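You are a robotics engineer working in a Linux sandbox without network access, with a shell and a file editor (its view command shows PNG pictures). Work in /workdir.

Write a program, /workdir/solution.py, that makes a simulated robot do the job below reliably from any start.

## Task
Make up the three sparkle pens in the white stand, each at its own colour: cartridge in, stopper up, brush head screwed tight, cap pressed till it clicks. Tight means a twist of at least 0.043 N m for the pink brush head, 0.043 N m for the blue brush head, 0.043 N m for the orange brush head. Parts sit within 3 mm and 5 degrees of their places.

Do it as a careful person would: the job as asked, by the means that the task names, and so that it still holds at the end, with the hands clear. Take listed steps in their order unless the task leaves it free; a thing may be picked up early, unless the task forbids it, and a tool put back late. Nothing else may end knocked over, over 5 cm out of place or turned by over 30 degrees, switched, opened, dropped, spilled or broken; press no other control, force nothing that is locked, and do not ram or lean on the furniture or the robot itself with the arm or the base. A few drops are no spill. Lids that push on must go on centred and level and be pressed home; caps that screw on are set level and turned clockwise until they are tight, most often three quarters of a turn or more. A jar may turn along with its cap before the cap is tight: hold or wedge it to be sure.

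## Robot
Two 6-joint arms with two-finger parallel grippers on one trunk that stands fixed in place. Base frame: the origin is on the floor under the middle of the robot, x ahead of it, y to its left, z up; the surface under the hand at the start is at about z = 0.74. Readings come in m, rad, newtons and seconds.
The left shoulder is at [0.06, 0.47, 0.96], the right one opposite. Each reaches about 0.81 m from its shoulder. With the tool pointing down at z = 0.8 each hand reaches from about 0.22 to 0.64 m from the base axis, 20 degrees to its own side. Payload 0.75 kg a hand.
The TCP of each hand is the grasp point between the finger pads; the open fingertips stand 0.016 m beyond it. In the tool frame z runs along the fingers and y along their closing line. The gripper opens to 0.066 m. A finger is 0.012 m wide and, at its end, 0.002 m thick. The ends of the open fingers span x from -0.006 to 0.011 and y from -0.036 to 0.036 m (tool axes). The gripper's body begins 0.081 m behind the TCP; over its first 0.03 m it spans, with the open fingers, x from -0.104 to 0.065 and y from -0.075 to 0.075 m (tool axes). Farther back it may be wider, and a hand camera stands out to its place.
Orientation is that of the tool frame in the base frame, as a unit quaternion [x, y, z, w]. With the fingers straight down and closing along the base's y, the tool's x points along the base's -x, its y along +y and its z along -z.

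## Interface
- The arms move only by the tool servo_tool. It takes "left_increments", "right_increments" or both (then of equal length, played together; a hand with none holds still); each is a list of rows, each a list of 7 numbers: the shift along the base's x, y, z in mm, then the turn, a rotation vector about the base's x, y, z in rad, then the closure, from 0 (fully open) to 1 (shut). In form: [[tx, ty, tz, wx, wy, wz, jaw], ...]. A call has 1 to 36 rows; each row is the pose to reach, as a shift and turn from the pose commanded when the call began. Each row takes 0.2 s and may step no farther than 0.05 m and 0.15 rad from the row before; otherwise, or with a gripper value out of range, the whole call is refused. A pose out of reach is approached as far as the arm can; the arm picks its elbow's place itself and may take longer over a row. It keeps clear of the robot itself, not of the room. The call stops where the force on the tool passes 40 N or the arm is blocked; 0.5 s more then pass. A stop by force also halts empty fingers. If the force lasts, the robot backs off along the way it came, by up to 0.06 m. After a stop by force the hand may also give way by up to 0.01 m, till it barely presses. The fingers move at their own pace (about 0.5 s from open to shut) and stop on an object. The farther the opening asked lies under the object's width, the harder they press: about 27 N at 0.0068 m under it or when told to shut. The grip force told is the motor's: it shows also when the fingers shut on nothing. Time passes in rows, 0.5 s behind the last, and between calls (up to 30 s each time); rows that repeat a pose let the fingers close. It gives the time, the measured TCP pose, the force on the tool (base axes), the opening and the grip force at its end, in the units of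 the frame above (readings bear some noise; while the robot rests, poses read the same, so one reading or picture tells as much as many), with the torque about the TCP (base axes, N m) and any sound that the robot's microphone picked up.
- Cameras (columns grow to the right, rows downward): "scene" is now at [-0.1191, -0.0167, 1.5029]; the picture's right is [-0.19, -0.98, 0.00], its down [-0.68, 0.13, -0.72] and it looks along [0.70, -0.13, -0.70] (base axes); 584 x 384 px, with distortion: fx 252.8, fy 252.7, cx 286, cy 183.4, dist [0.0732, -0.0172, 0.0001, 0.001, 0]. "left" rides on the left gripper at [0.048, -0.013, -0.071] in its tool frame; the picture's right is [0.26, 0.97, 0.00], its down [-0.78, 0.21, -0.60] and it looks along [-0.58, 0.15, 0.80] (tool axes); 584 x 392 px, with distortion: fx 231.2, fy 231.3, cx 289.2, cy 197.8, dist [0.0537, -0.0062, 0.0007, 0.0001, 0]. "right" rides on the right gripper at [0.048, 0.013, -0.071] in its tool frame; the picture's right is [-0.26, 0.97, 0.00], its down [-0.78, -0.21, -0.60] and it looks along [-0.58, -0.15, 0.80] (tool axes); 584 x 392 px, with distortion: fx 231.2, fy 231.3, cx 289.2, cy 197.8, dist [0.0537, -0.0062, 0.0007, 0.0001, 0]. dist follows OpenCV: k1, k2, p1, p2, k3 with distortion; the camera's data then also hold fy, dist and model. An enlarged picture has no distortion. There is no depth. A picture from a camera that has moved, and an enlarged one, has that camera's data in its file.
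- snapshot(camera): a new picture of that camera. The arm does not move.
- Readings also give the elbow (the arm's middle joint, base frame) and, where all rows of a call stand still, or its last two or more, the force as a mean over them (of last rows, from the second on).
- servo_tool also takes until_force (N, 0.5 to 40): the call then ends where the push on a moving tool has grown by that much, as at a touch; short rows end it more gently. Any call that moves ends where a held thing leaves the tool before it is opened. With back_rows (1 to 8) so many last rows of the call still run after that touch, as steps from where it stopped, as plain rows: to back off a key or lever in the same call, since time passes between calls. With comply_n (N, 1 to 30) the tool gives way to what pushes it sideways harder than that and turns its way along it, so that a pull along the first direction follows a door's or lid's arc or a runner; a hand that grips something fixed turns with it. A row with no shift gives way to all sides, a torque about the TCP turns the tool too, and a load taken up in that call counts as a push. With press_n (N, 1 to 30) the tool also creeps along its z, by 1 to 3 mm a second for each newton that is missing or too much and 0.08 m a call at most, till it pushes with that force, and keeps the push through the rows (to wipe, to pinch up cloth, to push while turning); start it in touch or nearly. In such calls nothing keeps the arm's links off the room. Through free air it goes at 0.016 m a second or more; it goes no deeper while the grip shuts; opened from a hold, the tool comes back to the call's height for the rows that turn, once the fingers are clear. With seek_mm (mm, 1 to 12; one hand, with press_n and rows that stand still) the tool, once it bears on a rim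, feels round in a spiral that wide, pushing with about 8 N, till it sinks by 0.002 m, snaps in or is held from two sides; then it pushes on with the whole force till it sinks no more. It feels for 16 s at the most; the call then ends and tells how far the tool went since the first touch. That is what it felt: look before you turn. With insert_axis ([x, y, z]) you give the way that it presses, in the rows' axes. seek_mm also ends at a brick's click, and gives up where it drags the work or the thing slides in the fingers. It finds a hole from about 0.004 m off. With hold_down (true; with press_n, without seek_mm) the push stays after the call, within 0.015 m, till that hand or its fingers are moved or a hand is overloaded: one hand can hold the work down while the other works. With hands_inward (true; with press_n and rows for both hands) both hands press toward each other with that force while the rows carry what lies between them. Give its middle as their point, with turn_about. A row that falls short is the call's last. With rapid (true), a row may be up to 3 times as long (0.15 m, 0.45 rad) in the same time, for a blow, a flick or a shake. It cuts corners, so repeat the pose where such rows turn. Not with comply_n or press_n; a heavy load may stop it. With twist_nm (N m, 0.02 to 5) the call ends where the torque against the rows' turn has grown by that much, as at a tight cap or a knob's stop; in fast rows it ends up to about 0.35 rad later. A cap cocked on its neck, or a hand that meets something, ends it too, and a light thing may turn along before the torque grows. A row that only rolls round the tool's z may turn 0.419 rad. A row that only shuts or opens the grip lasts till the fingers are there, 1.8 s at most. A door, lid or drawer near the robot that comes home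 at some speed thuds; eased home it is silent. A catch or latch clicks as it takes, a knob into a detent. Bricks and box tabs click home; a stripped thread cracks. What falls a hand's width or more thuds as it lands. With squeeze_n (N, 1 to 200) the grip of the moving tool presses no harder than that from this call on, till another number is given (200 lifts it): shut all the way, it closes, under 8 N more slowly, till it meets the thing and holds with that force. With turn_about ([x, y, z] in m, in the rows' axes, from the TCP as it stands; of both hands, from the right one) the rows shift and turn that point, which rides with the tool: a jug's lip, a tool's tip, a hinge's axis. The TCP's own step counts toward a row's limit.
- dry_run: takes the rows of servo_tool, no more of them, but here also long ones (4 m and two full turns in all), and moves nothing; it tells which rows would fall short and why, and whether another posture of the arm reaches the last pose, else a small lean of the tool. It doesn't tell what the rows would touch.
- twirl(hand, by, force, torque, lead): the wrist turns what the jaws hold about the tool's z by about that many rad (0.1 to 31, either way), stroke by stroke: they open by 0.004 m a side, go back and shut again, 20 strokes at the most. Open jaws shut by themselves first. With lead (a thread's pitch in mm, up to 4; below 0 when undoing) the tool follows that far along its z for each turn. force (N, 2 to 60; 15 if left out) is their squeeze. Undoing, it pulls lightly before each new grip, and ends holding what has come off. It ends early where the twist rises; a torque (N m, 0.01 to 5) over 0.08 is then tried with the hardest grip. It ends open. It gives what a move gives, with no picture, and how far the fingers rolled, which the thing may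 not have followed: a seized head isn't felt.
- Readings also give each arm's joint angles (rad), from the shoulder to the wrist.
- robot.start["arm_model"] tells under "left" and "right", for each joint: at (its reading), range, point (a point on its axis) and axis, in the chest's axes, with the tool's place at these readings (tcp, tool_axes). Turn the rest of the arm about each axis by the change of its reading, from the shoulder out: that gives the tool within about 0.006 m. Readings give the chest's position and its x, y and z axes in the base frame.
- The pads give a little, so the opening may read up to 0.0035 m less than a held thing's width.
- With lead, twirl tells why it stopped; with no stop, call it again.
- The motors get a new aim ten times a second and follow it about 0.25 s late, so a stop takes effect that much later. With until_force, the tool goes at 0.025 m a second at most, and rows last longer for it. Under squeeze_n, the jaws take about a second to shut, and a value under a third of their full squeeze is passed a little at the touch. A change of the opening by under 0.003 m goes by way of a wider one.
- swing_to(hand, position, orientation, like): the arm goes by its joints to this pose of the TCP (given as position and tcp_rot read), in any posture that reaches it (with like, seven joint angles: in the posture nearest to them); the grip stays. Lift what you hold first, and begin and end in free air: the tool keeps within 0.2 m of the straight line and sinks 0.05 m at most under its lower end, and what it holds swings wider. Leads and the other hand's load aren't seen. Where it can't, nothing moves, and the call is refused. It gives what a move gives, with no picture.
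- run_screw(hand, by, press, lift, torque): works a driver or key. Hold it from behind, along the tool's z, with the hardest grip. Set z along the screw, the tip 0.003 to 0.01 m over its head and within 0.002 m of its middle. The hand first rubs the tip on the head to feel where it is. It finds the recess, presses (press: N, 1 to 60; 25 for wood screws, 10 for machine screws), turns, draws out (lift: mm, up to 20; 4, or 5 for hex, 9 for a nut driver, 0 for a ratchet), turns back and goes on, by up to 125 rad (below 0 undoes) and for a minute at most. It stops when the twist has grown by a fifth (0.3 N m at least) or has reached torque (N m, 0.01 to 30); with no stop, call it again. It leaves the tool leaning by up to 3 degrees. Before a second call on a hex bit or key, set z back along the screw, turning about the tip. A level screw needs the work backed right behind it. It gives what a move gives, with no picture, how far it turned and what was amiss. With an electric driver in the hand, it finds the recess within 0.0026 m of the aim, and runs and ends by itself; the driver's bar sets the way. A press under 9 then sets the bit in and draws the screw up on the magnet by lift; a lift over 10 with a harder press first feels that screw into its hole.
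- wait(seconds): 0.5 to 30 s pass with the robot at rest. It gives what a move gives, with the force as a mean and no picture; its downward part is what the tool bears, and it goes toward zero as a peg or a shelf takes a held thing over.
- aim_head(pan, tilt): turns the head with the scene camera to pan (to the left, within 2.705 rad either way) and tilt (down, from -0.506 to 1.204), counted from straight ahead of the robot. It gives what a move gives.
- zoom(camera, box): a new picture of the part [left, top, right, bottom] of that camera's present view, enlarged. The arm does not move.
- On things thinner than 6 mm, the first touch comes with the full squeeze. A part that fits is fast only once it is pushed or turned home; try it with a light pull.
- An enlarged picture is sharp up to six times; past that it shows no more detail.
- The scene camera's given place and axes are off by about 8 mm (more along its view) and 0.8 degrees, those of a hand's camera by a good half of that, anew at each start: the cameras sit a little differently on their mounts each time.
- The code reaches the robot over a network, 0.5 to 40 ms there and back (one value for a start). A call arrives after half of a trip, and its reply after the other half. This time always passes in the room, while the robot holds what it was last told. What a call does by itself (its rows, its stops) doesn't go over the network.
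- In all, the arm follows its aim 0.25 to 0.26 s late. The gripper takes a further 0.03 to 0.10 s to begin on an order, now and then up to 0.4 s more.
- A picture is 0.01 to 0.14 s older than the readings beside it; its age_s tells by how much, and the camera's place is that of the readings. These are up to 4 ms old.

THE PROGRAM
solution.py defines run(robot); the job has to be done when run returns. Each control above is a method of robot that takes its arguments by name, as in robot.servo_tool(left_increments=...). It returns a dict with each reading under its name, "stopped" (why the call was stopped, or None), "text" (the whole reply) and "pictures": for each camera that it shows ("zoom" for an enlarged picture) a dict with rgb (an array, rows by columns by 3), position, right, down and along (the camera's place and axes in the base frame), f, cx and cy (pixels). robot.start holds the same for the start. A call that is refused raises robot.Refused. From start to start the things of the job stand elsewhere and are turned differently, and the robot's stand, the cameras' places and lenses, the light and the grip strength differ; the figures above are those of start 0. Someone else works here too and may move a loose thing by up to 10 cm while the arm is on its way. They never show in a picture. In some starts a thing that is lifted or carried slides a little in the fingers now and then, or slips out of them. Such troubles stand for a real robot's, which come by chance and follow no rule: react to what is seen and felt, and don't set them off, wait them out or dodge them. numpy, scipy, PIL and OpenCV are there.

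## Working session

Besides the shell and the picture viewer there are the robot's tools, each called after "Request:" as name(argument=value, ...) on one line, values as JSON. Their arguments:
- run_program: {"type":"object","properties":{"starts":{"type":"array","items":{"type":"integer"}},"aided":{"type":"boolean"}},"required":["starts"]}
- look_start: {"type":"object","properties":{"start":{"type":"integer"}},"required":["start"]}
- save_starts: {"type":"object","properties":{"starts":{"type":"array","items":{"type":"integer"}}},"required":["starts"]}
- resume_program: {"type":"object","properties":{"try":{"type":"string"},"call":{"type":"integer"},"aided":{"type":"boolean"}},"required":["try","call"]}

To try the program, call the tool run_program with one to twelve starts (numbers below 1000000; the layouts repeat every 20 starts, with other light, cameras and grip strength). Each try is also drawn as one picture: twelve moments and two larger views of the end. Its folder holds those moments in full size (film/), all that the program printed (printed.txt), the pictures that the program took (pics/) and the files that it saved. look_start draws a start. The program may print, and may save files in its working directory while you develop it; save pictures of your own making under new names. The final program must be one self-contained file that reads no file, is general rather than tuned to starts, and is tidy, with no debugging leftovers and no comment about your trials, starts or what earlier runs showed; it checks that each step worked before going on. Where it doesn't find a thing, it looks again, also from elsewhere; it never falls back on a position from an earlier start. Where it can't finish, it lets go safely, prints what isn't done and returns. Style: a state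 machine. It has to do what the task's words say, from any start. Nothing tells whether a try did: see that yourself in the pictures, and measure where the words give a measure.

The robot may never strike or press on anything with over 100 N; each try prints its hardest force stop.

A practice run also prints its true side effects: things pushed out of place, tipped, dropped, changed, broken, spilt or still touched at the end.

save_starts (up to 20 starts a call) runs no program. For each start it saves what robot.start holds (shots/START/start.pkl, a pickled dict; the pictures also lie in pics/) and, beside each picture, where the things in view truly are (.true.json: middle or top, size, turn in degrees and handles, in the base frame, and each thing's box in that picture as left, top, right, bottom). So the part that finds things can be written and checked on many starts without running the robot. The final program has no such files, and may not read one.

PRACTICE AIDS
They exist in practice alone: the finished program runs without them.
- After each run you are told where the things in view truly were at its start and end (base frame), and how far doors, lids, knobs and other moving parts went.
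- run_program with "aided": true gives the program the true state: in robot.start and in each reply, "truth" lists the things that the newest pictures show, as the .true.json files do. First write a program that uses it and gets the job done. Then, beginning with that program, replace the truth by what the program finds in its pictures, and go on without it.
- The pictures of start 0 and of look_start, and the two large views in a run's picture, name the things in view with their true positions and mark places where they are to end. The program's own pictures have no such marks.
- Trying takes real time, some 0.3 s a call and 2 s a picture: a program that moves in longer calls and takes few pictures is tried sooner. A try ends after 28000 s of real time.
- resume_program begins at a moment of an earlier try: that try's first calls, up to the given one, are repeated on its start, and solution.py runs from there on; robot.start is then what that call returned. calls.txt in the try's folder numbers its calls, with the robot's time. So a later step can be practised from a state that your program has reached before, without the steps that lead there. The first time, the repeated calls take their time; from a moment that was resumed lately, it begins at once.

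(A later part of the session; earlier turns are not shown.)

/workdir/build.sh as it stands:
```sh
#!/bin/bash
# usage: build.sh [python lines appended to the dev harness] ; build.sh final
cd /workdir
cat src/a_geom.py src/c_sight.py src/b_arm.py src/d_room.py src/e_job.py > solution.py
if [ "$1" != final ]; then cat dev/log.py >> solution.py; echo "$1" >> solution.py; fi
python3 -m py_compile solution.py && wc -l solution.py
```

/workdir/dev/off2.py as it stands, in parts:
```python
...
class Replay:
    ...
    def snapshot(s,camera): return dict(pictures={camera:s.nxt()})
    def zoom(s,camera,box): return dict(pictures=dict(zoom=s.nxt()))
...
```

View /workdir/runs/038_start207/film.png

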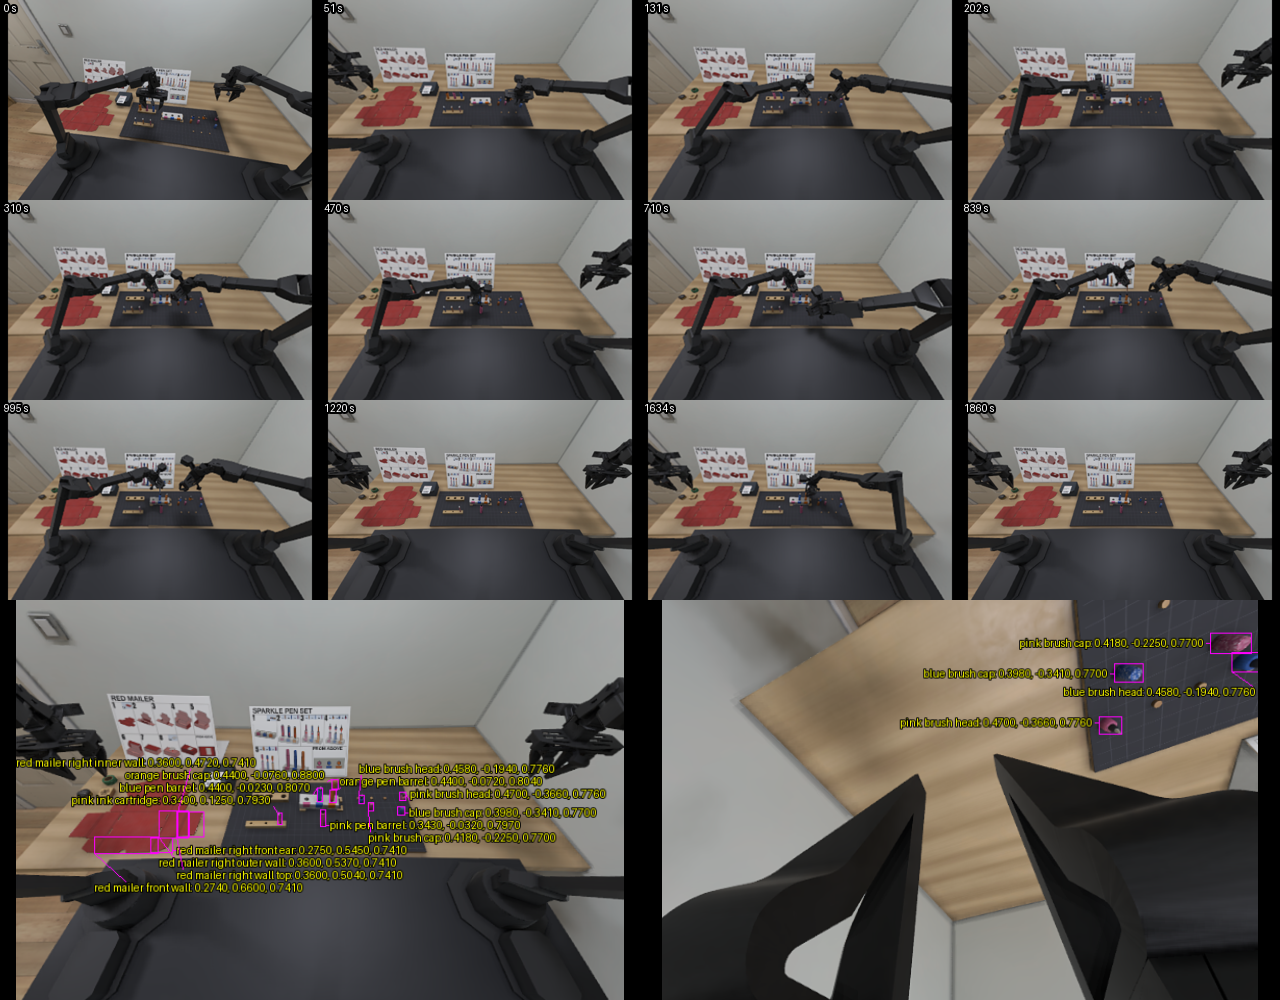

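```bash
cd /workdir; ls runs/038_start207; ls runs/038_start207/pics | wc -l; head -c 1500 runs/038_start207/calls.txt; cat dev/log.py
```

```text
calls.txt
film
film.png
pics
printed.txt
solution.py
646
1 0.9 s servo_tool
2 4.7 s servo_tool
3 5.6 s servo_tool
4 8.3 s servo_tool
5 9.4 s aim_head
6 9.5 s snapshot
7 9.7 s zoom
8 9.8 s zoom
9 9.8 s zoom
10 9.8 s zoom
11 9.9 s zoom
12 9.9 s zoom
13 15.7 s servo_tool
14 16.4 s servo_tool
15 16.4 s snapshot
16 19.0 s servo_tool
17 19.7 s servo_tool
18 19.7 s snapshot
19 23.9 s servo_tool
20 24.7 s servo_tool
21 24.7 s snapshot
22 28.1 s servo_tool
23 28.8 s servo_tool
24 28.9 s snapshot
25 31.4 s servo_tool
26 32.1 s servo_tool
27 32.1 s snapshot
28 38.7 s servo_tool
29 42.0 s servo_tool
30 42.7 s servo_tool
31 42.8 s snapshot
32 45.6 s servo_tool
33 46.3 s servo_tool
34 46.3 s snapshot
35 50.5 s servo_tool
36 51.3 s servo_tool
37 51.3 s snapshot
38 54.8 s servo_tool
39 55.5 s servo_tool
40 55.5 s snapshot
41 58.0 s servo_tool
42 58.8 s servo_tool
43 58.8 s snapshot
44 65.2 s servo_tool
45 65.3 s snapshot
46 65.3 s zoom
47 65.3 s zoom
48 65.4 s zoom
49 65.4 s zoom
50 65.5 s zoom
51 65.5 s zoom
52 72.8 s servo_tool
53 80.3 s servo_tool
54 81.0 s servo_tool
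55 81.7 s servo_tool
56 81.8 s snapshot
57 81.8 s zoom
58 85.7 s servo_tool
59 86.4 s servo_tool
60 86.4 s snapshot
61 86.6 s zoom
62 88.9 s servo_tool
63 93.5 s servo_tool
64 94.3 s servo_tool
65 94.3 s snapshot
66 94.4 s zoom
67 95.4 s servo_tool
68 96.4 s servo_tool
69 97.3 s servo_tool
70 98.2 s servo_tool
71 99.2 s servo_tool
72 100.1 s servo_tool
73 101.0 s servo_tool
74 101.7 s servo_tool
75 102.5 s servo_tool
76 104.2 s servo_tool
77 105.3 s servo_tool
78 106.4 s servo_too

# ================= dev harness (not part of the final program)
import pickle,time,traceback
np.set_printoptions(suppress=True,precision=1,linewidth=200)
LOG=open('log.txt','w'); SHOTS=[]; JOB=[None]; T0=time.time(); TRUTH=[]
def log(*a): print(*a,file=LOG,flush=True)
def clock(): return max(a.reply['clock'] for a in JOB[0].arms)
def brief(f): return f"{(f[:3,3]/MM).round(1)} ax{np.degrees(f[:2,2]).round(1)} h{heading_of(f[:3,0] if not is_lying(f) else f[:3,2]):.1f}"
_fit=fit_outline
def fit_outline(views,pieces,frame,spread,pivot=None):
    r=_fit(views,pieces,frame,spread,pivot)
    import sys; who=sys._getframe(1).f_code.co_name
    for v in views:
        if not hasattr(v,'no'):
            v.no=len(SHOTS); d={k:x for k,x in v.__dict__.items() if k!='paints'}; d['rgb']=cv2.imencode('.png',v.rgb)[1]; SHOTS.append(d)
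    FITS.append(dict(who=who,views=[v.no for v in views],pieces=pieces,frame=frame,spread=spread,pivot=pivot,fit=tuple(r),part=JOB[0].part))
    log(f'   fit#{len(FITS)-1} {who} {brief(r.frame)} d{((r.frame-frame)[:3,3]/MM).round(1)} share {r.share:.2f} len {r.support/MM:.0f}')
    return r
FITS=[]
def _wrap(cls,name,after):
    f=getattr(cls,name)
    def g(self,*a,**k):
        n=CALLS[0]; r=f(self,*a,**k); after(self,r,CALLS[0]-n,*a,**k); return r
    setattr(cls,name,g)
CALLS=[0]
def _sent(self,r,n,steps,**k):
    extra=[l for l in r['text'].split('\n') if not l.startswith(('left','right','chest','head pan','clock')) or 'out of reach' in l]
    if extra: log('   !!',self.side,extra)
    if VERB: log('      ',self.side[0],len(steps),(steps[-1][:3]/MM).round(1),(self.tool[:3,3]/MM).round(1),r[self.side+'_force'],r[self.side+'_torque'],self.width)
VERB=False
_wrap(Arm,'send',_sent)
SENDS=[]; _send=Arm.send
def send(self,steps,**k):
    import sys; d=dict(side=self.side,q=self.q,load=self.load.copy(),steps=np.array(steps),jaw=self.jaw,state=STATE[0],call=CALLS[0]+BASE[0]+1,who=[sys._getframe(i).f_code.co_name for i in (1,2)],carried=bool(self.carried),errors=self.errors,aim=self.aim)
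    if d['who'][0]=='command': d['who']=[sys._getframe(i).f_code.co_name for i in (2,3)]
    if d['who'][0]=='nudge': L=sys._getframe(1).f_locals; d['shift']=L['shift']; d['point']=L['in_tool']; d['spin']=L['spin']
    try: return _send(self,steps,**k)
    finally: d.update(q2=self.q,reply={k:x for k,x in self.reply.items() if k.startswith(self.side) or k=='clock'}); SENDS.append(d)
Arm.send=send
_wrap(Arm,'settle',lambda s,r,n,t,p,**k: log(f'   settle {r} n{n} miss{(s.miss(t,p)/MM).round(1)} rot{np.degrees(gap(t,s.tool)[3:]).round(1)}'))
_wrap(Arm,'lower',lambda s,r,n,t,p,**k: log(f'   lower {r} n{n} miss{(s.miss(t,p)/MM).round(1)} F{s.reply[s.side+"_force"]}'))
_wrap(Arm,'set_jaws',lambda s,r,n,w,**k: w==0 and log(f'   shut {s.width/MM:.1f} {s.reply[s.side+"_finger_force"]}N'))
def tl(t): return f"h{heading_of(np.cross(t[:3,1],UP)):.0f} t{np.degrees(np.arccos(-t[2,2]))*np.sign(np.cross(t[:3,1],UP)@t[:3,2]):.0f}"
_wrap(Arm,'twist',lambda s,r,n: log(f'   twist {r:.3f} turned {JOB[0].turned} w{s.width/MM:.1f} at{(apply(s.tool,HANDLING["head"].point)[:2]-JOB[0].place()[:2])/MM} z{(apply(s.tool,HANDLING["head"].point)[2]-BOARD_Z)/MM:.1f}',[round(-np.array(d['reply'][s.side+'_torque'])@s.tool[:3,2],2) for d in SENDS[-4:]]))
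_wrap(Job,'plan_strokes',lambda s,r,n,c: log('   strokes',r[0].side,tl(r[1][0]),tl(r[1][-1])))
_wrap(Job,'watch',lambda s,r,n,w,t,p: log('   watch',len(r),tl(r[-1].tool),f'{np.linalg.norm(apply(r[-1].tool,r[-1].mount[:3,3])-p):.2f}'))
_wrap(Job,'take_stock',lambda s,r,n,v: log('   stock',True,brief(s.stand),' '.join(f"{c[0]}{k[:3]}({f[0,3]/MM:.0f},{f[1,3]/MM:.0f}{'L%.0f'%heading_of(f[:3,2]) if is_lying(f) else ''})" for (c,k),f in s.loose.items()),len(s.fixtures)))
_wrap(Job,'find_stand',lambda s,r,n,v: r or log('   STAND NOT SEEN'))
_stock=Job.take_stock
def take_stock(self,view):
    r=_stock(self,view); d={k:x for k,x in view.__dict__.items() if k!='paints'}; d['rgb']=cv2.imencode('.jpg',view.rgb,[cv2.IMWRITE_JPEG_QUALITY,95])[1]; SHOTS.append(d); log('   pano shot',len(SHOTS)-1); return r
Job.take_stock=take_stock
class Proxy:
    def __init__(s,r): s.r=r; s.Refused=r.Refused; s.start=r.start
    def __getattr__(s,n):
        f=getattr(s.r,n)
        def g(**k):
            CALLS[0]+=1; r=f(**k)
            if r.get('truth'): TRUTH[:]=r['truth']
            return r
        return g
STATE=['']
def _state(name):
    f=getattr(Job,name)
    def g(self):
        STATE[0]=name
        rb=self.robot; self.robot=None
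        for a in self.arms: a.robot=None
        st=dict(self.__dict__,arms=[dict(a.__dict__,carried=a.carried and a.carried.held) for a in self.arms],plan=self.plan and tuple(self.plan._replace(arm=self.plan.arm.side,grip=tuple(self.plan.grip))))
        CHECKS[CALLS[0]+BASE[0]]=pickle.dumps((name,st)); self.robot=rb
        for a in self.arms: a.robot=rb
        log(f'[{CALLS[0]+BASE[0]} t={clock():.0f} r={time.time()-T0:.0f}] {name} {self.part}')
        try: r=f(self)
        except Exception as e: log('   EXC',repr(e)); raise
        if name=='choose_grasp': p=self.plan; log(f'   plan {p.merit:.1f} {p.arm.side} {tl(p.grip.tool)} -> {tl(p.goal@inverse(self.loose[self.part])@p.grip.tool)} aside={p.aside} open{p.grip.opening/MM:.0f} goal {brief(p.goal)}')
        if name in('inspect','survey','examine','approach'): truth(self)
        if name=='calibrate': [log('   cal',len(a.sightings),np.degrees(a.errors[:6]),a.errors[6:12]/MM) for a in self.arms]
        if STOP and STOP(self,name): return None
        return r
    setattr(Job,name,g)
DROPS=set(); _go=Job.go
def go(self,arm,target):
    if arm.carried and STATE[0]=='align' and self.part in DROPS:
        DROPS.discard(self.part); route=self.surroundings([self.other(arm).tool]).route(arm,target)
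        frac=np.random.default_rng(int(abs(arm.tool[0,3])*1e7)).uniform(0.05,0.7)
        arm.travel(route[:max(1,int(len(route)*frac))]); log('   DROP at',brief(arm.tool@arm.carried.held))
        c=arm.carried; arm.carried=None; arm.set_jaws(arm.width+8*MM); arm.send([np.zeros(6)]*3); arm.carried=c; arm.set_jaws(0)
    _go(self,arm,target)
Job.go=go
def truth(self):
    for t in TRUTH:
        if self.part and t['name'].startswith(self.part[0]) and t['name'].endswith(self.part[1]): log('   truth',{k:x for k,x in t.items() if k not in('box','size','name')})
CHECKS={}; BASE=[0]; STOP=None; RESUME=None
for _n in 'clear_view find_board calibrate survey search examine choose_grasp approach pick put_aside align insert press screw inspect recover replan'.split(): _state(_n)
def run(robot):
    robot=Proxy(robot)
    if RESUME:
        name,st=pickle.loads(pickle.load(open(f'/workdir/runs/{RESUME[0]}/checks.pkl','rb'))[RESUME[1]]); BASE[0]=RESUME[1]
        job=Job.__new__(Job); job.__dict__.update(st); job.robot=robot; arms=[]
        for d in st['arms']:
            a=Arm.__new__(Arm); a.__dict__.update(d); a.robot=robot; a.carried=None if d['carried'] is None else Carried(SHAPES[job.part[1]],d['carried']); arms.append(a)
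        job.arms=arms; job.failures=Counter(job.failures); [job.__dict__.setdefault(k,x) for k,x in dict(turned=0,felt_home=False,dice=np.random.default_rng(0)).items()]
        if job.plan: job.plan=Plan(*job.plan); job.plan=job.plan._replace(arm=arms[job.plan.arm=='right'],grip=Grip(*job.plan.grip))
        first=getattr(job,name); job.clear_view=first
    else: job=Job(robot)
    JOB[0]=job
    try: job.run()
    finally:
        pickle.dump((SHOTS,FITS),open('fits.pkl','wb')); pickle.dump((SENDS,robot.start.get('arm_model'),robot.start.get('chest position')),open('sends.pkl','wb')); pickle.dump(CHECKS,open('checks.pkl','wb')); log('end',clock(),time.time()-T0)
```

```bash
cd /workdir && ls runs/038_start207/pics | grep -v json | tr '\n' ' ' | cut -c1-3000; grep -n "" runs/038_start207/calls.txt | awk '{print $2,$4}' | tr '\n' ' ' | cut -c1-100
```

```text
000_left.png 000_right.png 000_scene.png 007_scene.png 008_zoom.png 009_zoom.png 010_zoom.png 011_zoom.png 012_zoom.png 013_zoom.png 017_left.png 020_left.png 024_left.png 027_left.png 031_left.png 036_right.png 040_right.png 044_right.png 047_right.png 051_right.png 054_scene.png 055_zoom.png 056_zoom.png 057_zoom.png 058_zoom.png 059_zoom.png 060_zoom.png 067_left.png 068_zoom.png 072_left.png 073_zoom.png 078_left.png 079_zoom.png 1000_left.png 1001_zoom.png 1004_left.png 1005_zoom.png 1011_right.png 1012_zoom.png 1017_left.png 1018_zoom.png 1021_left.png 1022_zoom.png 1026_left.png 1027_zoom.png 1032_scene.png 1033_zoom.png 1034_zoom.png 1035_zoom.png 1036_zoom.png 1037_zoom.png 1038_zoom.png 103_left.png 1042_left.png 1043_zoom.png 1048_right.png 1049_zoom.png 104_zoom.png 1053_right.png 1054_zoom.png 1059_left.png 1060_zoom.png 1064_left.png 1065_zoom.png 1069_left.png 106_right.png 1070_zoom.png 1076_right.png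 1077_zoom.png 107_zoom.png 1081_right.png 1082_zoom.png 1087_left.png 1088_zoom.png 1092_left.png 1093_zoom.png 1099_right.png 1100_zoom.png 1105_right.png 1106_zoom.png 1108_scene.png 1109_zoom.png 1110_zoom.png 1111_zoom.png 1112_zoom.png 1113_zoom.png 1114_zoom.png 1118_left.png 1119_zoom.png 1123_left.png 1124_zoom.png 1128_left.png 1129_zoom.png 1134_right.png 1135_zoom.png 1140_left.png 1141_zoom.png 1145_left.png 1146_zoom.png 1150_left.png 1151_zoom.png 1157_right.png 1158_zoom.png 1162_right.png 1163_zoom.png 1167_right.png 1168_zoom.png 1172_right.png 1173_zoom.png 1178_right.png 1179_zoom.png 1185_scene.png 1186_zoom.png 1187_zoom.png 1188_zoom.png 1189_zoom.png 1190_zoom.png 1191_zoom.png 1195_right.png 1196_zoom.png 1215_right.png 1216_zoom.png 1218_left.png 1219_zoom.png 1235_right.png 1236_zoom.png 1238_left.png 1239_zoom.png 136_left.png 137_zoom.png 1394_right.png 1395_zoom.png 1397_left.png 1398_zoom.png 139_right.png 1401_scene.png 1402_zoom.png 1403_zoom.png 1404_zoom.png 1405_zoom.png 1406_zoom.png 1407_zoom.png 140_zoom.png 1411_right.png 1412_zoom.png 1430_right.png 1431_zoom.png 1433_left.png 1434_zoom.png 1456_right.png 1457_zoom.png 1459_left.png 1460_zoom.png 146_scene.png 147_zoom.png 148_zoom.png 149_zoom.png 150_zoom.png 151_zoom.png 152_zoom.png 157_left.png 158_zoom.png 161_left.png 162_zoom.png 167_left.png 168_zoom.png 189_left.png 190_zoom.png 192_right.png 193_zoom.png 224_left.png 225_zoom.png 227_right.png 228_zoom.png 232_scene.png 233_zoom.png 234_zoom.png 235_zoom.png 236_zoom.png 237_zoom.png 238_zoom.png 242_left.png 243_zoom.png 247_left.png 248_zoom.png 252_left.png 253_zoom.png 273_left.png 274_zoom.png 276_right.png 277_zoom.png 317_left.png 318_zoom.png 320_right.png 321_zoom.png 352_left.png 353_zoom.png 355_right.png 356_zoom.png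 363_left.png 364_zoom.png 366_right.png 367_zoom.png 371_left.png 372_zoom.png 375_right.png 376_zoom.png 397_scene.png 398_zoom.png 399_zoom.png 400_zoom.png 401_zoom.png 402_zoom.png 403_zoom.png 408_left.png 409_zoom.png 412_left.png 413_zoom.png 419_left.
0.9 servo_tool 4.7 servo_tool 5.6 servo_tool 8.3 servo_tool 9.4 aim_head 9.5 snapshot 9.7 zoom 9.8 z
```

```bash
cd /workdir && cat > dev/mont.py <<'EOF'
import sys,cv2,numpy as np,glob,os
run=sys.argv[1]; ims=[]
for n in sys.argv[2:]:
    p=[f for f in glob.glob(f'/workdir/runs/{run}/pics/{int(n):03d}_*.png')][0]
    im=cv2.resize(cv2.imread(p),(584,392)); cv2.putText(im,os.path.basename(p),(5,20),0,0.6,(0,255,255),2); ims.append(im)
c=2 if len(ims)<=4 else 3
while len(ims)%c: ims.append(np.zeros_like(ims[0]))
cv2.imwrite('/workdir/dev/m.png',np.vstack([np.hstack(ims[i:i+c]) for i in range(0,len(ims),c)]))
EOF
python3 dev/mont.py 038_start207 104 107 137 140 190 193 225 228 274
```

```text
(no output)
```

View /workdir/dev/m.png

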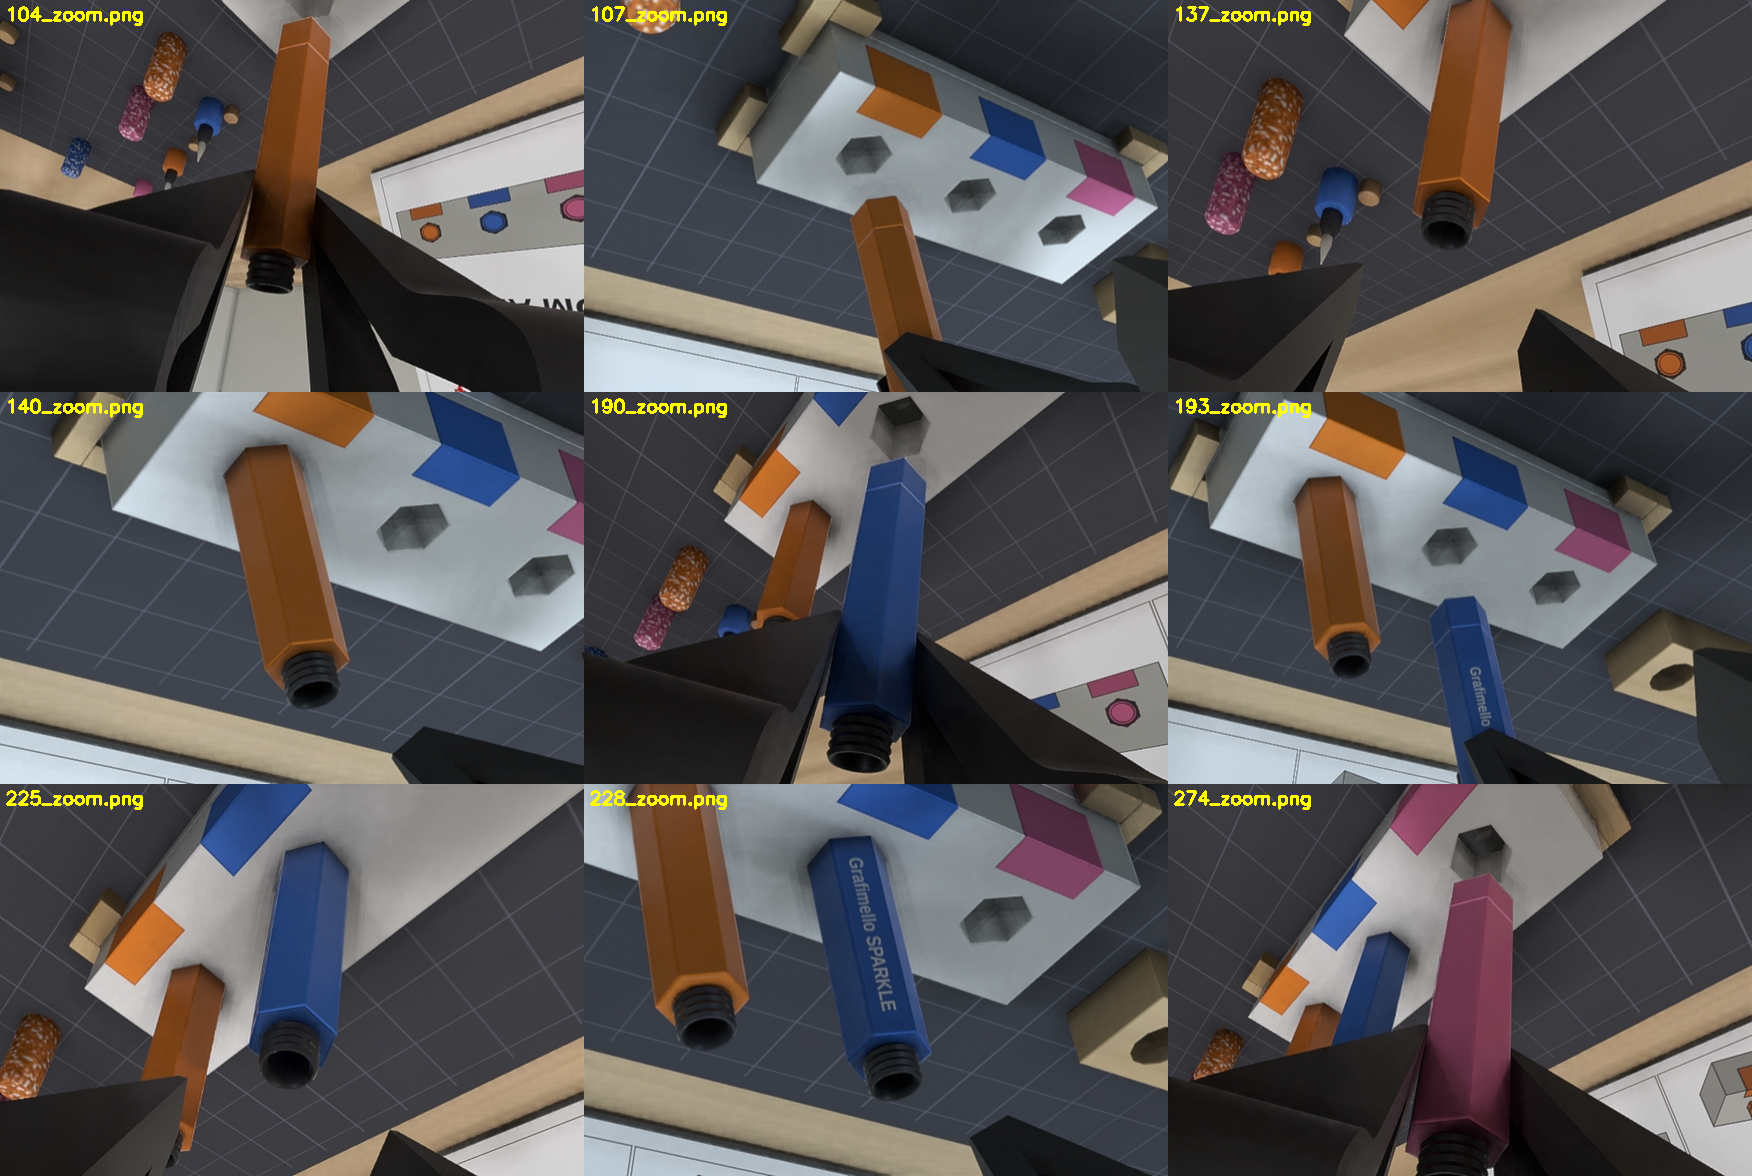

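```bash
cd /workdir && python3 dev/mont.py 038_start207 274 277 318 321 353 356 364 367 376; sed -n 225,345p runs/038_start207/calls.txt | awk '{printf "%s:%s:%s ",$1,$2,substr($4,1,4)}'
```

```text
225:289.5:serv 226:290.4:serv 227:291.3:serv 228:292.3:serv 229:293.2:serv 230:294.1:serv 231:294.9:serv 232:296.6:serv 233:297.7:serv 234:298.8:serv 235:299.9:serv 236:301.1:serv 237:303.8:serv 238:309.9:serv 239:310.8:serv 240:311.5:serv 241:311.6:snap 242:311.7:zoom 243:312.5:serv 244:312.5:snap 245:312.6:zoom 246:313.8:serv 247:314.7:serv 248:315.4:serv 249:316.4:serv 250:317.3:serv 251:318.2:serv 252:319.9:serv 253:320.6:serv 254:321.4:serv 255:322.1:serv 256:322.8:serv 257:323.6:serv 258:324.3:serv 259:325.0:serv 260:326.7:serv 261:327.7:serv 262:328.4:serv 263:329.3:serv 264:330.2:serv 265:331.0:serv 266:331.7:serv 267:332.4:serv 268:334.1:serv 269:335.1:serv 270:335.8:serv 271:336.7:serv 272:337.4:serv 273:338.4:serv 274:339.1:serv 275:339.8:serv 276:340.8:serv 277:341.5:serv 278:342.2:serv 279:342.9:serv 280:343.7:serv 281:345.2:serv 282:346.1:serv 283:346.2:snap 284:346.4:zoom 285:347.2:serv 286:347.2:snap 287:347.4:zoom 288:348.2:serv 289:349.0:serv 290:349.9:serv 291:350.8:serv 292:351.8:serv 293:352.7:serv 294:353.6:serv 295:354.5:serv 296:356.3:serv 297:357.2:serv 298:357.9:serv 299:358.6:serv 300:359.6:serv 301:360.3:serv 302:361.0:serv 303:361.7:serv 304:362.5:serv 305:363.2:serv 306:363.9:serv 307:364.6:serv 308:365.6:serv 309:366.3:serv 310:367.2:serv 311:367.9:serv 312:369.5:serv 313:370.4:serv 314:371.1:serv 315:371.9:serv 316:372.6:serv 317:372.6:snap 318:372.8:zoom 319:373.5:serv 320:373.5:snap 321:373.6:zoom 322:379.4:serv 323:385.4:serv 324:391.2:serv 325:392.1:serv 326:392.8:serv 327:392.8:snap 328:393.0:zoom 329:393.8:serv 330:393.8:snap 331:393.9:zoom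 332:399.4:serv 333:404.6:serv 334:405.4:serv 335:405.4:snap 336:405.6:zoom 337:406.3:serv 338:406.3:snap 339:406.5:zoom 340:411.5:serv 341:419.3:serv 342:420.4:serv 343:421.2:serv 344:422.2:serv 345:423.1:serv 
```

View /workdir/dev/m.png

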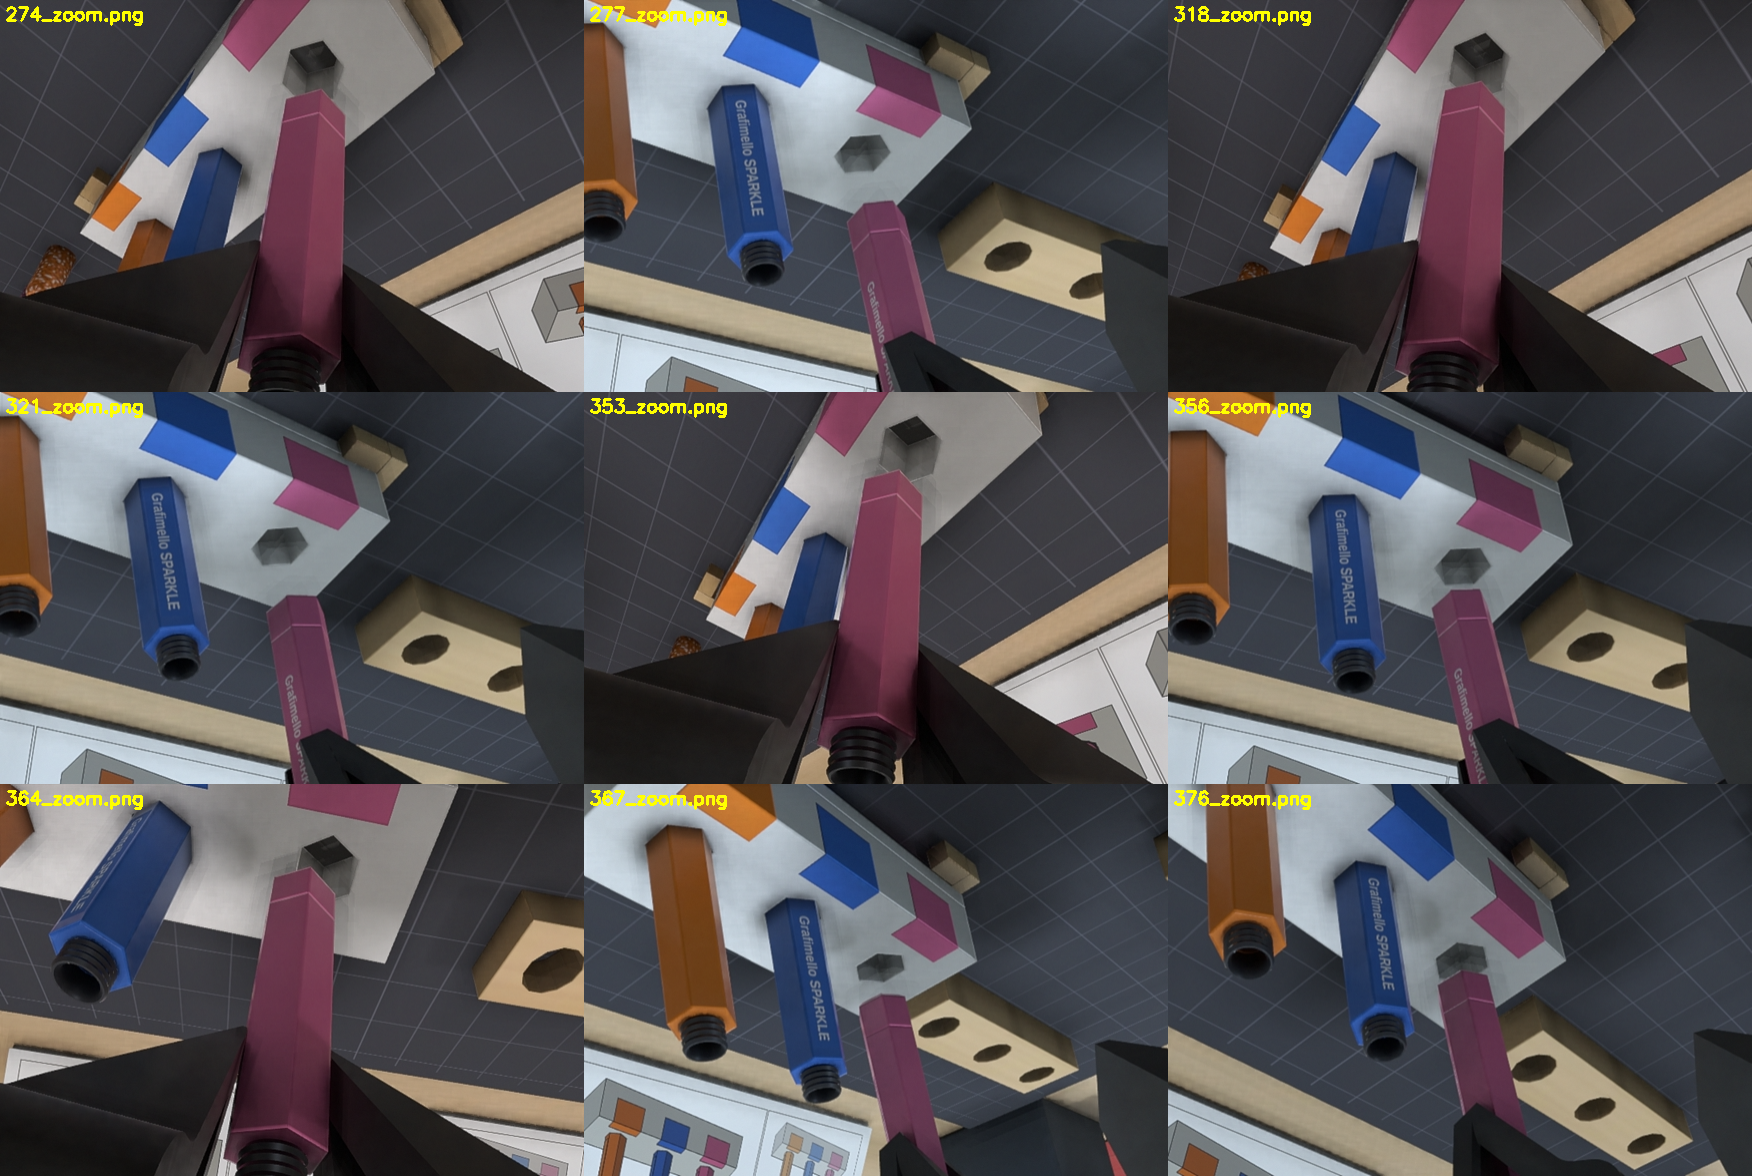

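```bash
cd /workdir && ./build.sh 'VERB=True; STOP=lambda job,state: sum(job.failures.values())>0 or len(job.done)>=3'
```

```text
1863 solution.py
```

Request:
run_program(starts=[207], aided=true)

```text
start 207: the program ran to its end; ended at 318 s after 257 calls; force stops 0; side effects: none; picture: runs/039_start207/film.png
truly, at the start (base frame, m): pink pen barrel middle [0.47, 0.18, 0.797], turned -90.0 degrees; pink ink cartridge middle [0.34, 0.125, 0.793], turned -90.0 degrees; blue pen barrel middle [0.47, 0.125, 0.797], turned -76.0 degrees; blue ink cartridge middle [0.34, 0.235, 0.793], turned -90.0 degrees; orange pen barrel middle [0.47, 0.235, 0.797], turned -110.0 degrees; orange ink cartridge middle [0.34, 0.18, 0.793], turned -90.0 degrees; pink brush head middle [0.47, -0.366, 0.776], turned 33.0 degrees; pink brush cap middle [0.418, -0.225, 0.77], turned 1.0 degrees; blue brush head middle [0.458, -0.194, 0.776], turned 21.0 degrees; blue brush cap middle [0.398, -0.341, 0.77], turned 172.0 degrees; orange brush head middle [0.468, -0.274, 0.776], turned 91.0 degrees; orange brush cap middle [0.416, -0.171, 0.77], turned 167.0 degrees; black project board middle [0.4, -0.03, 0.756], turned -90.0 degrees; pen stand middle [0.44, -0.03, 0.767], turned -90.0 degrees
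truly, at the end (base frame, m): pink pen barrel middle [0.439, 0.021, 0.803], turned -89.0 degrees; pink ink cartridge middle [0.34, 0.125, 0.793], turned -90.0 degrees; blue pen barrel middle [0.439, -0.03, 0.803], turned -150.0 degrees; blue ink cartridge middle [0.34, 0.235, 0.793], turned -90.0 degrees; orange pen barrel middle [0.44, -0.079, 0.803], turned -30.0 degrees; orange ink cartridge middle [0.34, 0.18, 0.793], turned -90.0 degrees; pink brush head middle [0.47, -0.366, 0.776], turned 33.0 degrees; pink brush cap middle [0.418, -0.225, 0.77], turned 1.0 degrees; blue brush head middle [0.458, -0.194, 0.776], turned 21.0 degrees; blue brush cap middle [0.398, -0.341, 0.77], turned 172.0 degrees; orange brush head middle [0.468, -0.274, 0.776], turned 91.0 degrees; orange brush cap middle [0.416, -0.171, 0.77], turned 167.0 degrees; pen stand middle [0.439, -0.029, 0.767], turned -90.0 degrees; black project board middle [0.4, -0.03, 0.756], turned -90.0 degrees; sparkle pen leaflet middle [0.704, 0.057, 0.873], turned -90.0 degrees; address label middle [0.526, 0.41, 0.815], turned -90.0 degrees
truly, parts that move: red mailer right front ear turns from 90 (shut) to 0 (open) degrees: -0 at the start, -0 to -0 on the way, -0 at the end; red mailer right outer wall turns from 90 (shut) to 0 (open) degrees: -0 at the start, -0 to -0 on the way, -0 at the end; red mailer right wall top turns from 90 (shut) to 0 (open) degrees: 0 at the start, 0 to 0 on the way, 0 at the end; red mailer front wall turns from 90 (shut) to 0 (open) degrees: 0 at the start, 0 to 0 on the way, 0 at the end; red mailer right inner wall turns from 90 (shut) to 0 (open) degrees: 0 at the start, 0 to 0 on the way, 0 at the end
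orange barrel: in place
blue barrel: in place
pink barrel: in place
Not done: pink cartridge, pink head, pink cap, blue cartridge, blue head, blue cap, orange cartridge, orange head, orange cap
```

```bash
cd /workdir && cat > solution.py <<'EOF'
import pickle, cv2
def run(robot):
    s=robot.start
    print({k:v for k,v in s.items() if k.startswith('left') or k=='clock'})
    print(s['text'][-300:])
    r=robot.snapshot(camera='right'); 
    for t in r.get('truth',[]):
        if 'barrel' in t['name'] or 'stand' in t['name']: print(t)
    robot.zoom(camera='right',box=[200,120,400,254])
    robot.snapshot(camera='left')
    robot.zoom(camera='left',box=[170,100,400,254])
EOF
```

```text
(no output)
```

Request:
resume_program(try="038_start207", call=310, aided=true)

```text
start 207: the program ran to its end; ended at 367 s after 4 calls; force stops 0; side effects: pens barrel pink is still touched; pens barrel pink does not stay where it was left; picture: runs/040_start207/film.png
truly, at the start (base frame, m): pink pen barrel middle [0.47, 0.18, 0.797], turned -90.0 degrees; pink ink cartridge middle [0.34, 0.125, 0.793], turned -90.0 degrees; blue pen barrel middle [0.47, 0.125, 0.797], turned -76.0 degrees; blue ink cartridge middle [0.34, 0.235, 0.793], turned -90.0 degrees; orange pen barrel middle [0.47, 0.235, 0.797], turned -110.0 degrees; orange ink cartridge middle [0.34, 0.18, 0.793], turned -90.0 degrees; pink brush head middle [0.47, -0.366, 0.776], turned 33.0 degrees; pink brush cap middle [0.418, -0.225, 0.77], turned 1.0 degrees; blue brush head middle [0.458, -0.194, 0.776], turned 21.0 degrees; blue brush cap middle [0.398, -0.341, 0.77], turned 172.0 degrees; orange brush head middle [0.468, -0.274, 0.776], turned 91.0 degrees; orange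 brush cap middle [0.416, -0.171, 0.77], turned 167.0 degrees; black project board middle [0.4, -0.03, 0.756], turned -90.0 degrees; pen stand middle [0.44, -0.03, 0.767], turned -90.0 degrees
truly, at the end (base frame, m): pink pen barrel middle [0.44, 0.019, 0.824], turned -95.0 degrees; pink ink cartridge middle [0.34, 0.125, 0.793], turned -90.0 degrees; blue pen barrel middle [0.44, -0.029, 0.803], turned -150.0 degrees; blue ink cartridge middle [0.34, 0.235, 0.793], turned -90.0 degrees; orange pen barrel middle [0.439, -0.079, 0.803], turned -30.0 degrees; orange ink cartridge middle [0.34, 0.18, 0.793], turned -90.0 degrees; pink brush head middle [0.47, -0.366, 0.776], turned 33.0 degrees; pink brush cap middle [0.418, -0.225, 0.77], turned 1.0 degrees; blue brush head middle [0.458, -0.194, 0.776], turned 21.0 degrees; blue brush cap middle [0.398, -0.341, 0.77], turned 172.0 degrees; orange brush head middle [0.468, -0.274, 0.776], turned 91.0 degrees; orange brush cap middle [0.416, -0.171, 0.77], turned 167.0 degrees; pen stand middle [0.439, -0.03, 0.767], turned -90.0 degrees; black project board middle [0.4, -0.03, 0.756], turned -90.0 degrees; sparkle pen leaflet middle [0.704, 0.057, 0.873], turned -90.0 degrees; address label middle [0.526, 0.41, 0.815], turned -90.0 degrees
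truly, parts that move: red mailer right front ear turns from 90 (shut) to 0 (open) degrees: -0 at the start, -0 to -0 on the way, -0 at the end; red mailer right outer wall turns from 90 (shut) to 0 (open) degrees: -0 at the start, -0 to -0 on the way, -0 at the end; red mailer right wall top turns from 90 (shut) to 0 (open) degrees: 0 at the start, 0 to 0 on the way, 0 at the end; red mailer front wall turns from 90 (shut) to 0 (open) degrees: 0 at the start, 0 to 0 on the way, 0 at the end; red mailer right inner wall turns from 90 (shut) to 0 (open) degrees: 0 at the start, 0 to 0 on the way, 0 at the end
{'clock': 366.9, 'left_position': [0.4395, 0.0179, 0.8481], 'left_tcp_rot': [0.526, 0.825, -0.105, 0.179], 'left_force': [4.2, -6.0, 9.8], 'left_torque': [-0.06, 0.03, 0.16], 'left_grip_width': 0.0162, 'left_finger_force': 22.7, 'left_joint angles': [0.838, 0.693, 0.0, 1.297, 0.152, 0.752, -0.389], 'left_elbow': [0.2201, 0.2944, 1.154], "left joints allow a turn about the tool's z of": [2.618, -3.316]}
 [0.965, 0.016, 0.0, 1.922, -0.101, 0.691, 0.211]
right_elbow: [0.0978, -0.4161, 1.2599]
left joints allow a turn about the tool's z of: [2.618, -3.316]
chest position: [-0.0001, 0.0, 0.9599]
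chest axes: [[1.0, 0.0, 0.0001], [0.0, 1.0, 0.0001], [-0.0001, -0.0001, 1.0]]
head pan, tilt: [0.002, 0.848]
{'name': 'pink pen barrel', 'centre': [0.44, 0.019, 0.824], 'size': [0.017, 0.02, 0.09], 'yaw': -95.0, 'tilt': 2, 'foot_top_z': [0.778, 0.869]}
{'name': 'blue pen barrel', 'centre': [0.44, -0.029, 0.803], 'size': [0.017, 0.02, 0.09], 'yaw': -150.0, 'tilt': 0, 'foot_top_z': [0.758, 0.848]}
{'name': 'orange pen barrel', 'centre': [0.439, -0.079, 0.803], 'size': [0.017, 0.02, 0.09], 'yaw': -30.0, 'tilt': 0, 'foot_top_z': [0.758, 0.848]}
{'name': 'pen stand', 'centre': [0.439, -0.03, 0.767], 'size': [0.156, 0.052, 0.03], 'yaw': -90.0, 'tilt': 0, 'foot_top_z': [0.752, 0.782]}
```

```bash
cd /workdir && cat dev/off2.py; ls runs | awk -F_ '{print $1}' | uniq -c | tail -15; grep -v "stock\|pano\|stops so far" runs/039_start207/log.txt | awk '/align \(.pink/,/inspect \(.pink/' | cut -c1-200
```

```text
exec(open('/workdir/dev/off.py').read())
exec(open('/workdir/src/e_job.py').read())
def pic(path):
    J=json.load(open(path[:-4]+'.json')); J['rgb']=np.array(Image.open(path).convert('RGB')); return J
class Replay:
    def __init__(s,run,first):
        s.files=sorted(glob.glob(f'/workdir/runs/{run}/pics/*.png')); s.k=[i for i,f in enumerate(s.files) if int(os.path.basename(f)[:-4].split('_')[0])>=first][0]
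    def nxt(s):
        f=s.files[s.k]; s.k+=1; return pic(f)
    def snapshot(s,camera): return dict(pictures={camera:s.nxt()})
    def zoom(s,camera,box): return dict(pictures=dict(zoom=s.nxt()))
def job_at(run,call):
    name,st=pickle.loads(pickle.load(open(f'/workdir/runs/{run}/checks.pkl','rb'))[call])
    job=Job.__new__(Job); job.__dict__.update(st); arms=[]
    for d in st['arms']:
        a=Arm.__new__(Arm); a.__dict__.update(d); a.carried=None if d['carried'] is None else Carried(SHAPES[job.part[1]],d['carried']); arms.append(a)
    job.arms=arms
    if job.plan:
        p=job.plan
        if len(p)==6: p=(p[0],p[1],(p[2],p[3],0.03,0.009),p[4],p[5])
        job.plan=Plan(*p); job.plan=job.plan._replace(arm=arms[job.plan.arm=='right'],grip=Grip(*p[2]))
    return job
def fits(run):
    S,F=pickle.load(open(f'/workdir/runs/{run}/fits.pkl','rb')); V=[]
    for d in S:
        v=View.__new__(View); v.__dict__.update(d); v.rgb=cv2.imdecode(d['rgb'],1); v.paints={}; V.append(v)
    return V,F
def sends(run):
    S,model,chest=pickle.load(open(f'/workdir/runs/{run}/sends.pkl','rb')); return S
      3 026
      1 027
      1 028
      3 029
      1 030
      1 031
      6 032
     12 033
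      4 034
      6 035
     12 036
     12 037
     12 038
      1 039
      1 040
[228 t=290 r=245] align ('pink', 'barrel')
       l 11 [ -36.7 -161.6   18.1] [449.2  17.1 884.7] [-6.6, 7.3, -0.3] [-0.05, -0.04, -0.02] 0.0162
       r 26 [  30.5  448.8 -104.7] [ 334.9 -113.6  980.8] [0.4, 0.3, 2.8] [-0.05, 0.05, 0.03] 0.0661
   watch 2 h45 t30 0.34
       l 2 [ 2.2  5.9 -8. ] [450.7  18.7 879.8] [0.9, -2.7, 1.9] [0.07, 0.08, 0.05] 0.0162
   settle True n1 miss[-0.4 -0.7 -0.6] rot[-0.   0.1 -0. ]
       l 1 [0. 0. 0.] [450.7  18.8 879.6] [0.7, -3.6, 1.1] [0.11, 0.06, 0.04] 0.0162
       r 1 [0. 0. 0.] [ 334.7 -113.8  980.5] [0.9, 0.7, 2.3] [-0.06, 0.1, 0.03] 0.0661
   fit#24 measure_place [449.  -29.9 782.2] ax[0. 0.] h-0.1 d[-0.1 -0.1  0.1] share 0.79 len 86
   fit#25 measure_hold [450.4  20.9 808.4] ax[-0.3 -0.3] h6.1 d[ 0.7 -0.1  1. ] share 0.73 len 182
[237 t=302 r=257] insert ('pink', 'barrel')
       l 2 [-5.2 -3.8 -5.6] [451.1  18.9 876.6] [1.6, 0.6, 2.7] [0.06, 0.08, -0.04] 0.0162
       l 2 [-2.  -1.  -4.4] [448.6  18.1 872.5] [1.4, -1.7, 2.1] [0.08, 0.04, -0.07] 0.0162
       l 2 [ 4.3  3.4 -4.4] [448.8  17.7 868.2] [-0.7, -0.6, 2.9] [0.08, 0.1, 0.05] 0.0162
       l 2 [ 0.6  0.5 -4.5] [448.8  17.9 863.2] [-0.4, -0.4, 2.3] [0.09, 0.03, 0.05] 0.0162
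       l 2 [ 0.5  0.4 -4.2] [449.3  18.2 859.5] [0.4, -1.6, 2.5] [0.1, 0.05, 0.04] 0.0162
       l 2 [-3.8 -3.1 -4.8] [449.6  18.2 854.2] [0.9, 0.1, 1.3] [0.07, 0.03, -0.01] 0.0162
   lower True n6 miss[-0.5  0.1  0.5] F[0.9, 0.1, 1.3]
       l 1 [-0.4 -0.1 -3.8] [449.4  18.6 850.8] [1.2, -0.2, 2.5] [0.08, 0.06, -0.03] 0.0162
       l 2 [-0.3 -0.3 -4.1] [449.5  18.5 846.4] [1.0, -1.0, 2.5] [0.06, 0.07, -0.05] 0.0162
       l 1 [-0.4 -0.3 -3.7] [449.4  19.  842.4] [-0.1, -0.6, 2.6] [0.06, 0.02, -0.04] 0.0162
   lower True n3 miss[-0.3 -0.7  0.3] F[-0.1, -0.6, 2.6]
       l 2 [-0.2 -0.3 -5.6] [449.3  18.6 836.8] [1.7, -0.2, 2.2] [0.07, 0.06, -0.05] 0.0162
       l 2 [-0.1 -0.2 -5.5] [449.1  18.5 831.8] [-0.1, 0.7, 2.4] [0.04, 0.06, -0.06] 0.0162
   lower True n2 miss[-0.1 -0.3 -0.5] F[-0.1, 0.7, 2.4]
       l 2 [ 5.  -0.4 11.2] [449.1  18.6 832. ] [-0.7, 0.9, -0.8] [-0.03, 0.0, 0.02] 0.0162
       l 2 [0. 0. 0.] [449.4  18.8 832.1] [0.6, -0.9, -1.1] [-0.02, 0.06, -0.05] 0.0345
       l 7 [-5.6 15.8 63.2] [442.6  28.9 891.2] [6.3, -6.8, -1.1] [-0.06, -0.05, 0.01] 0.0345
[251 t=316 r=270] inspect ('pink', 'barrel')
```

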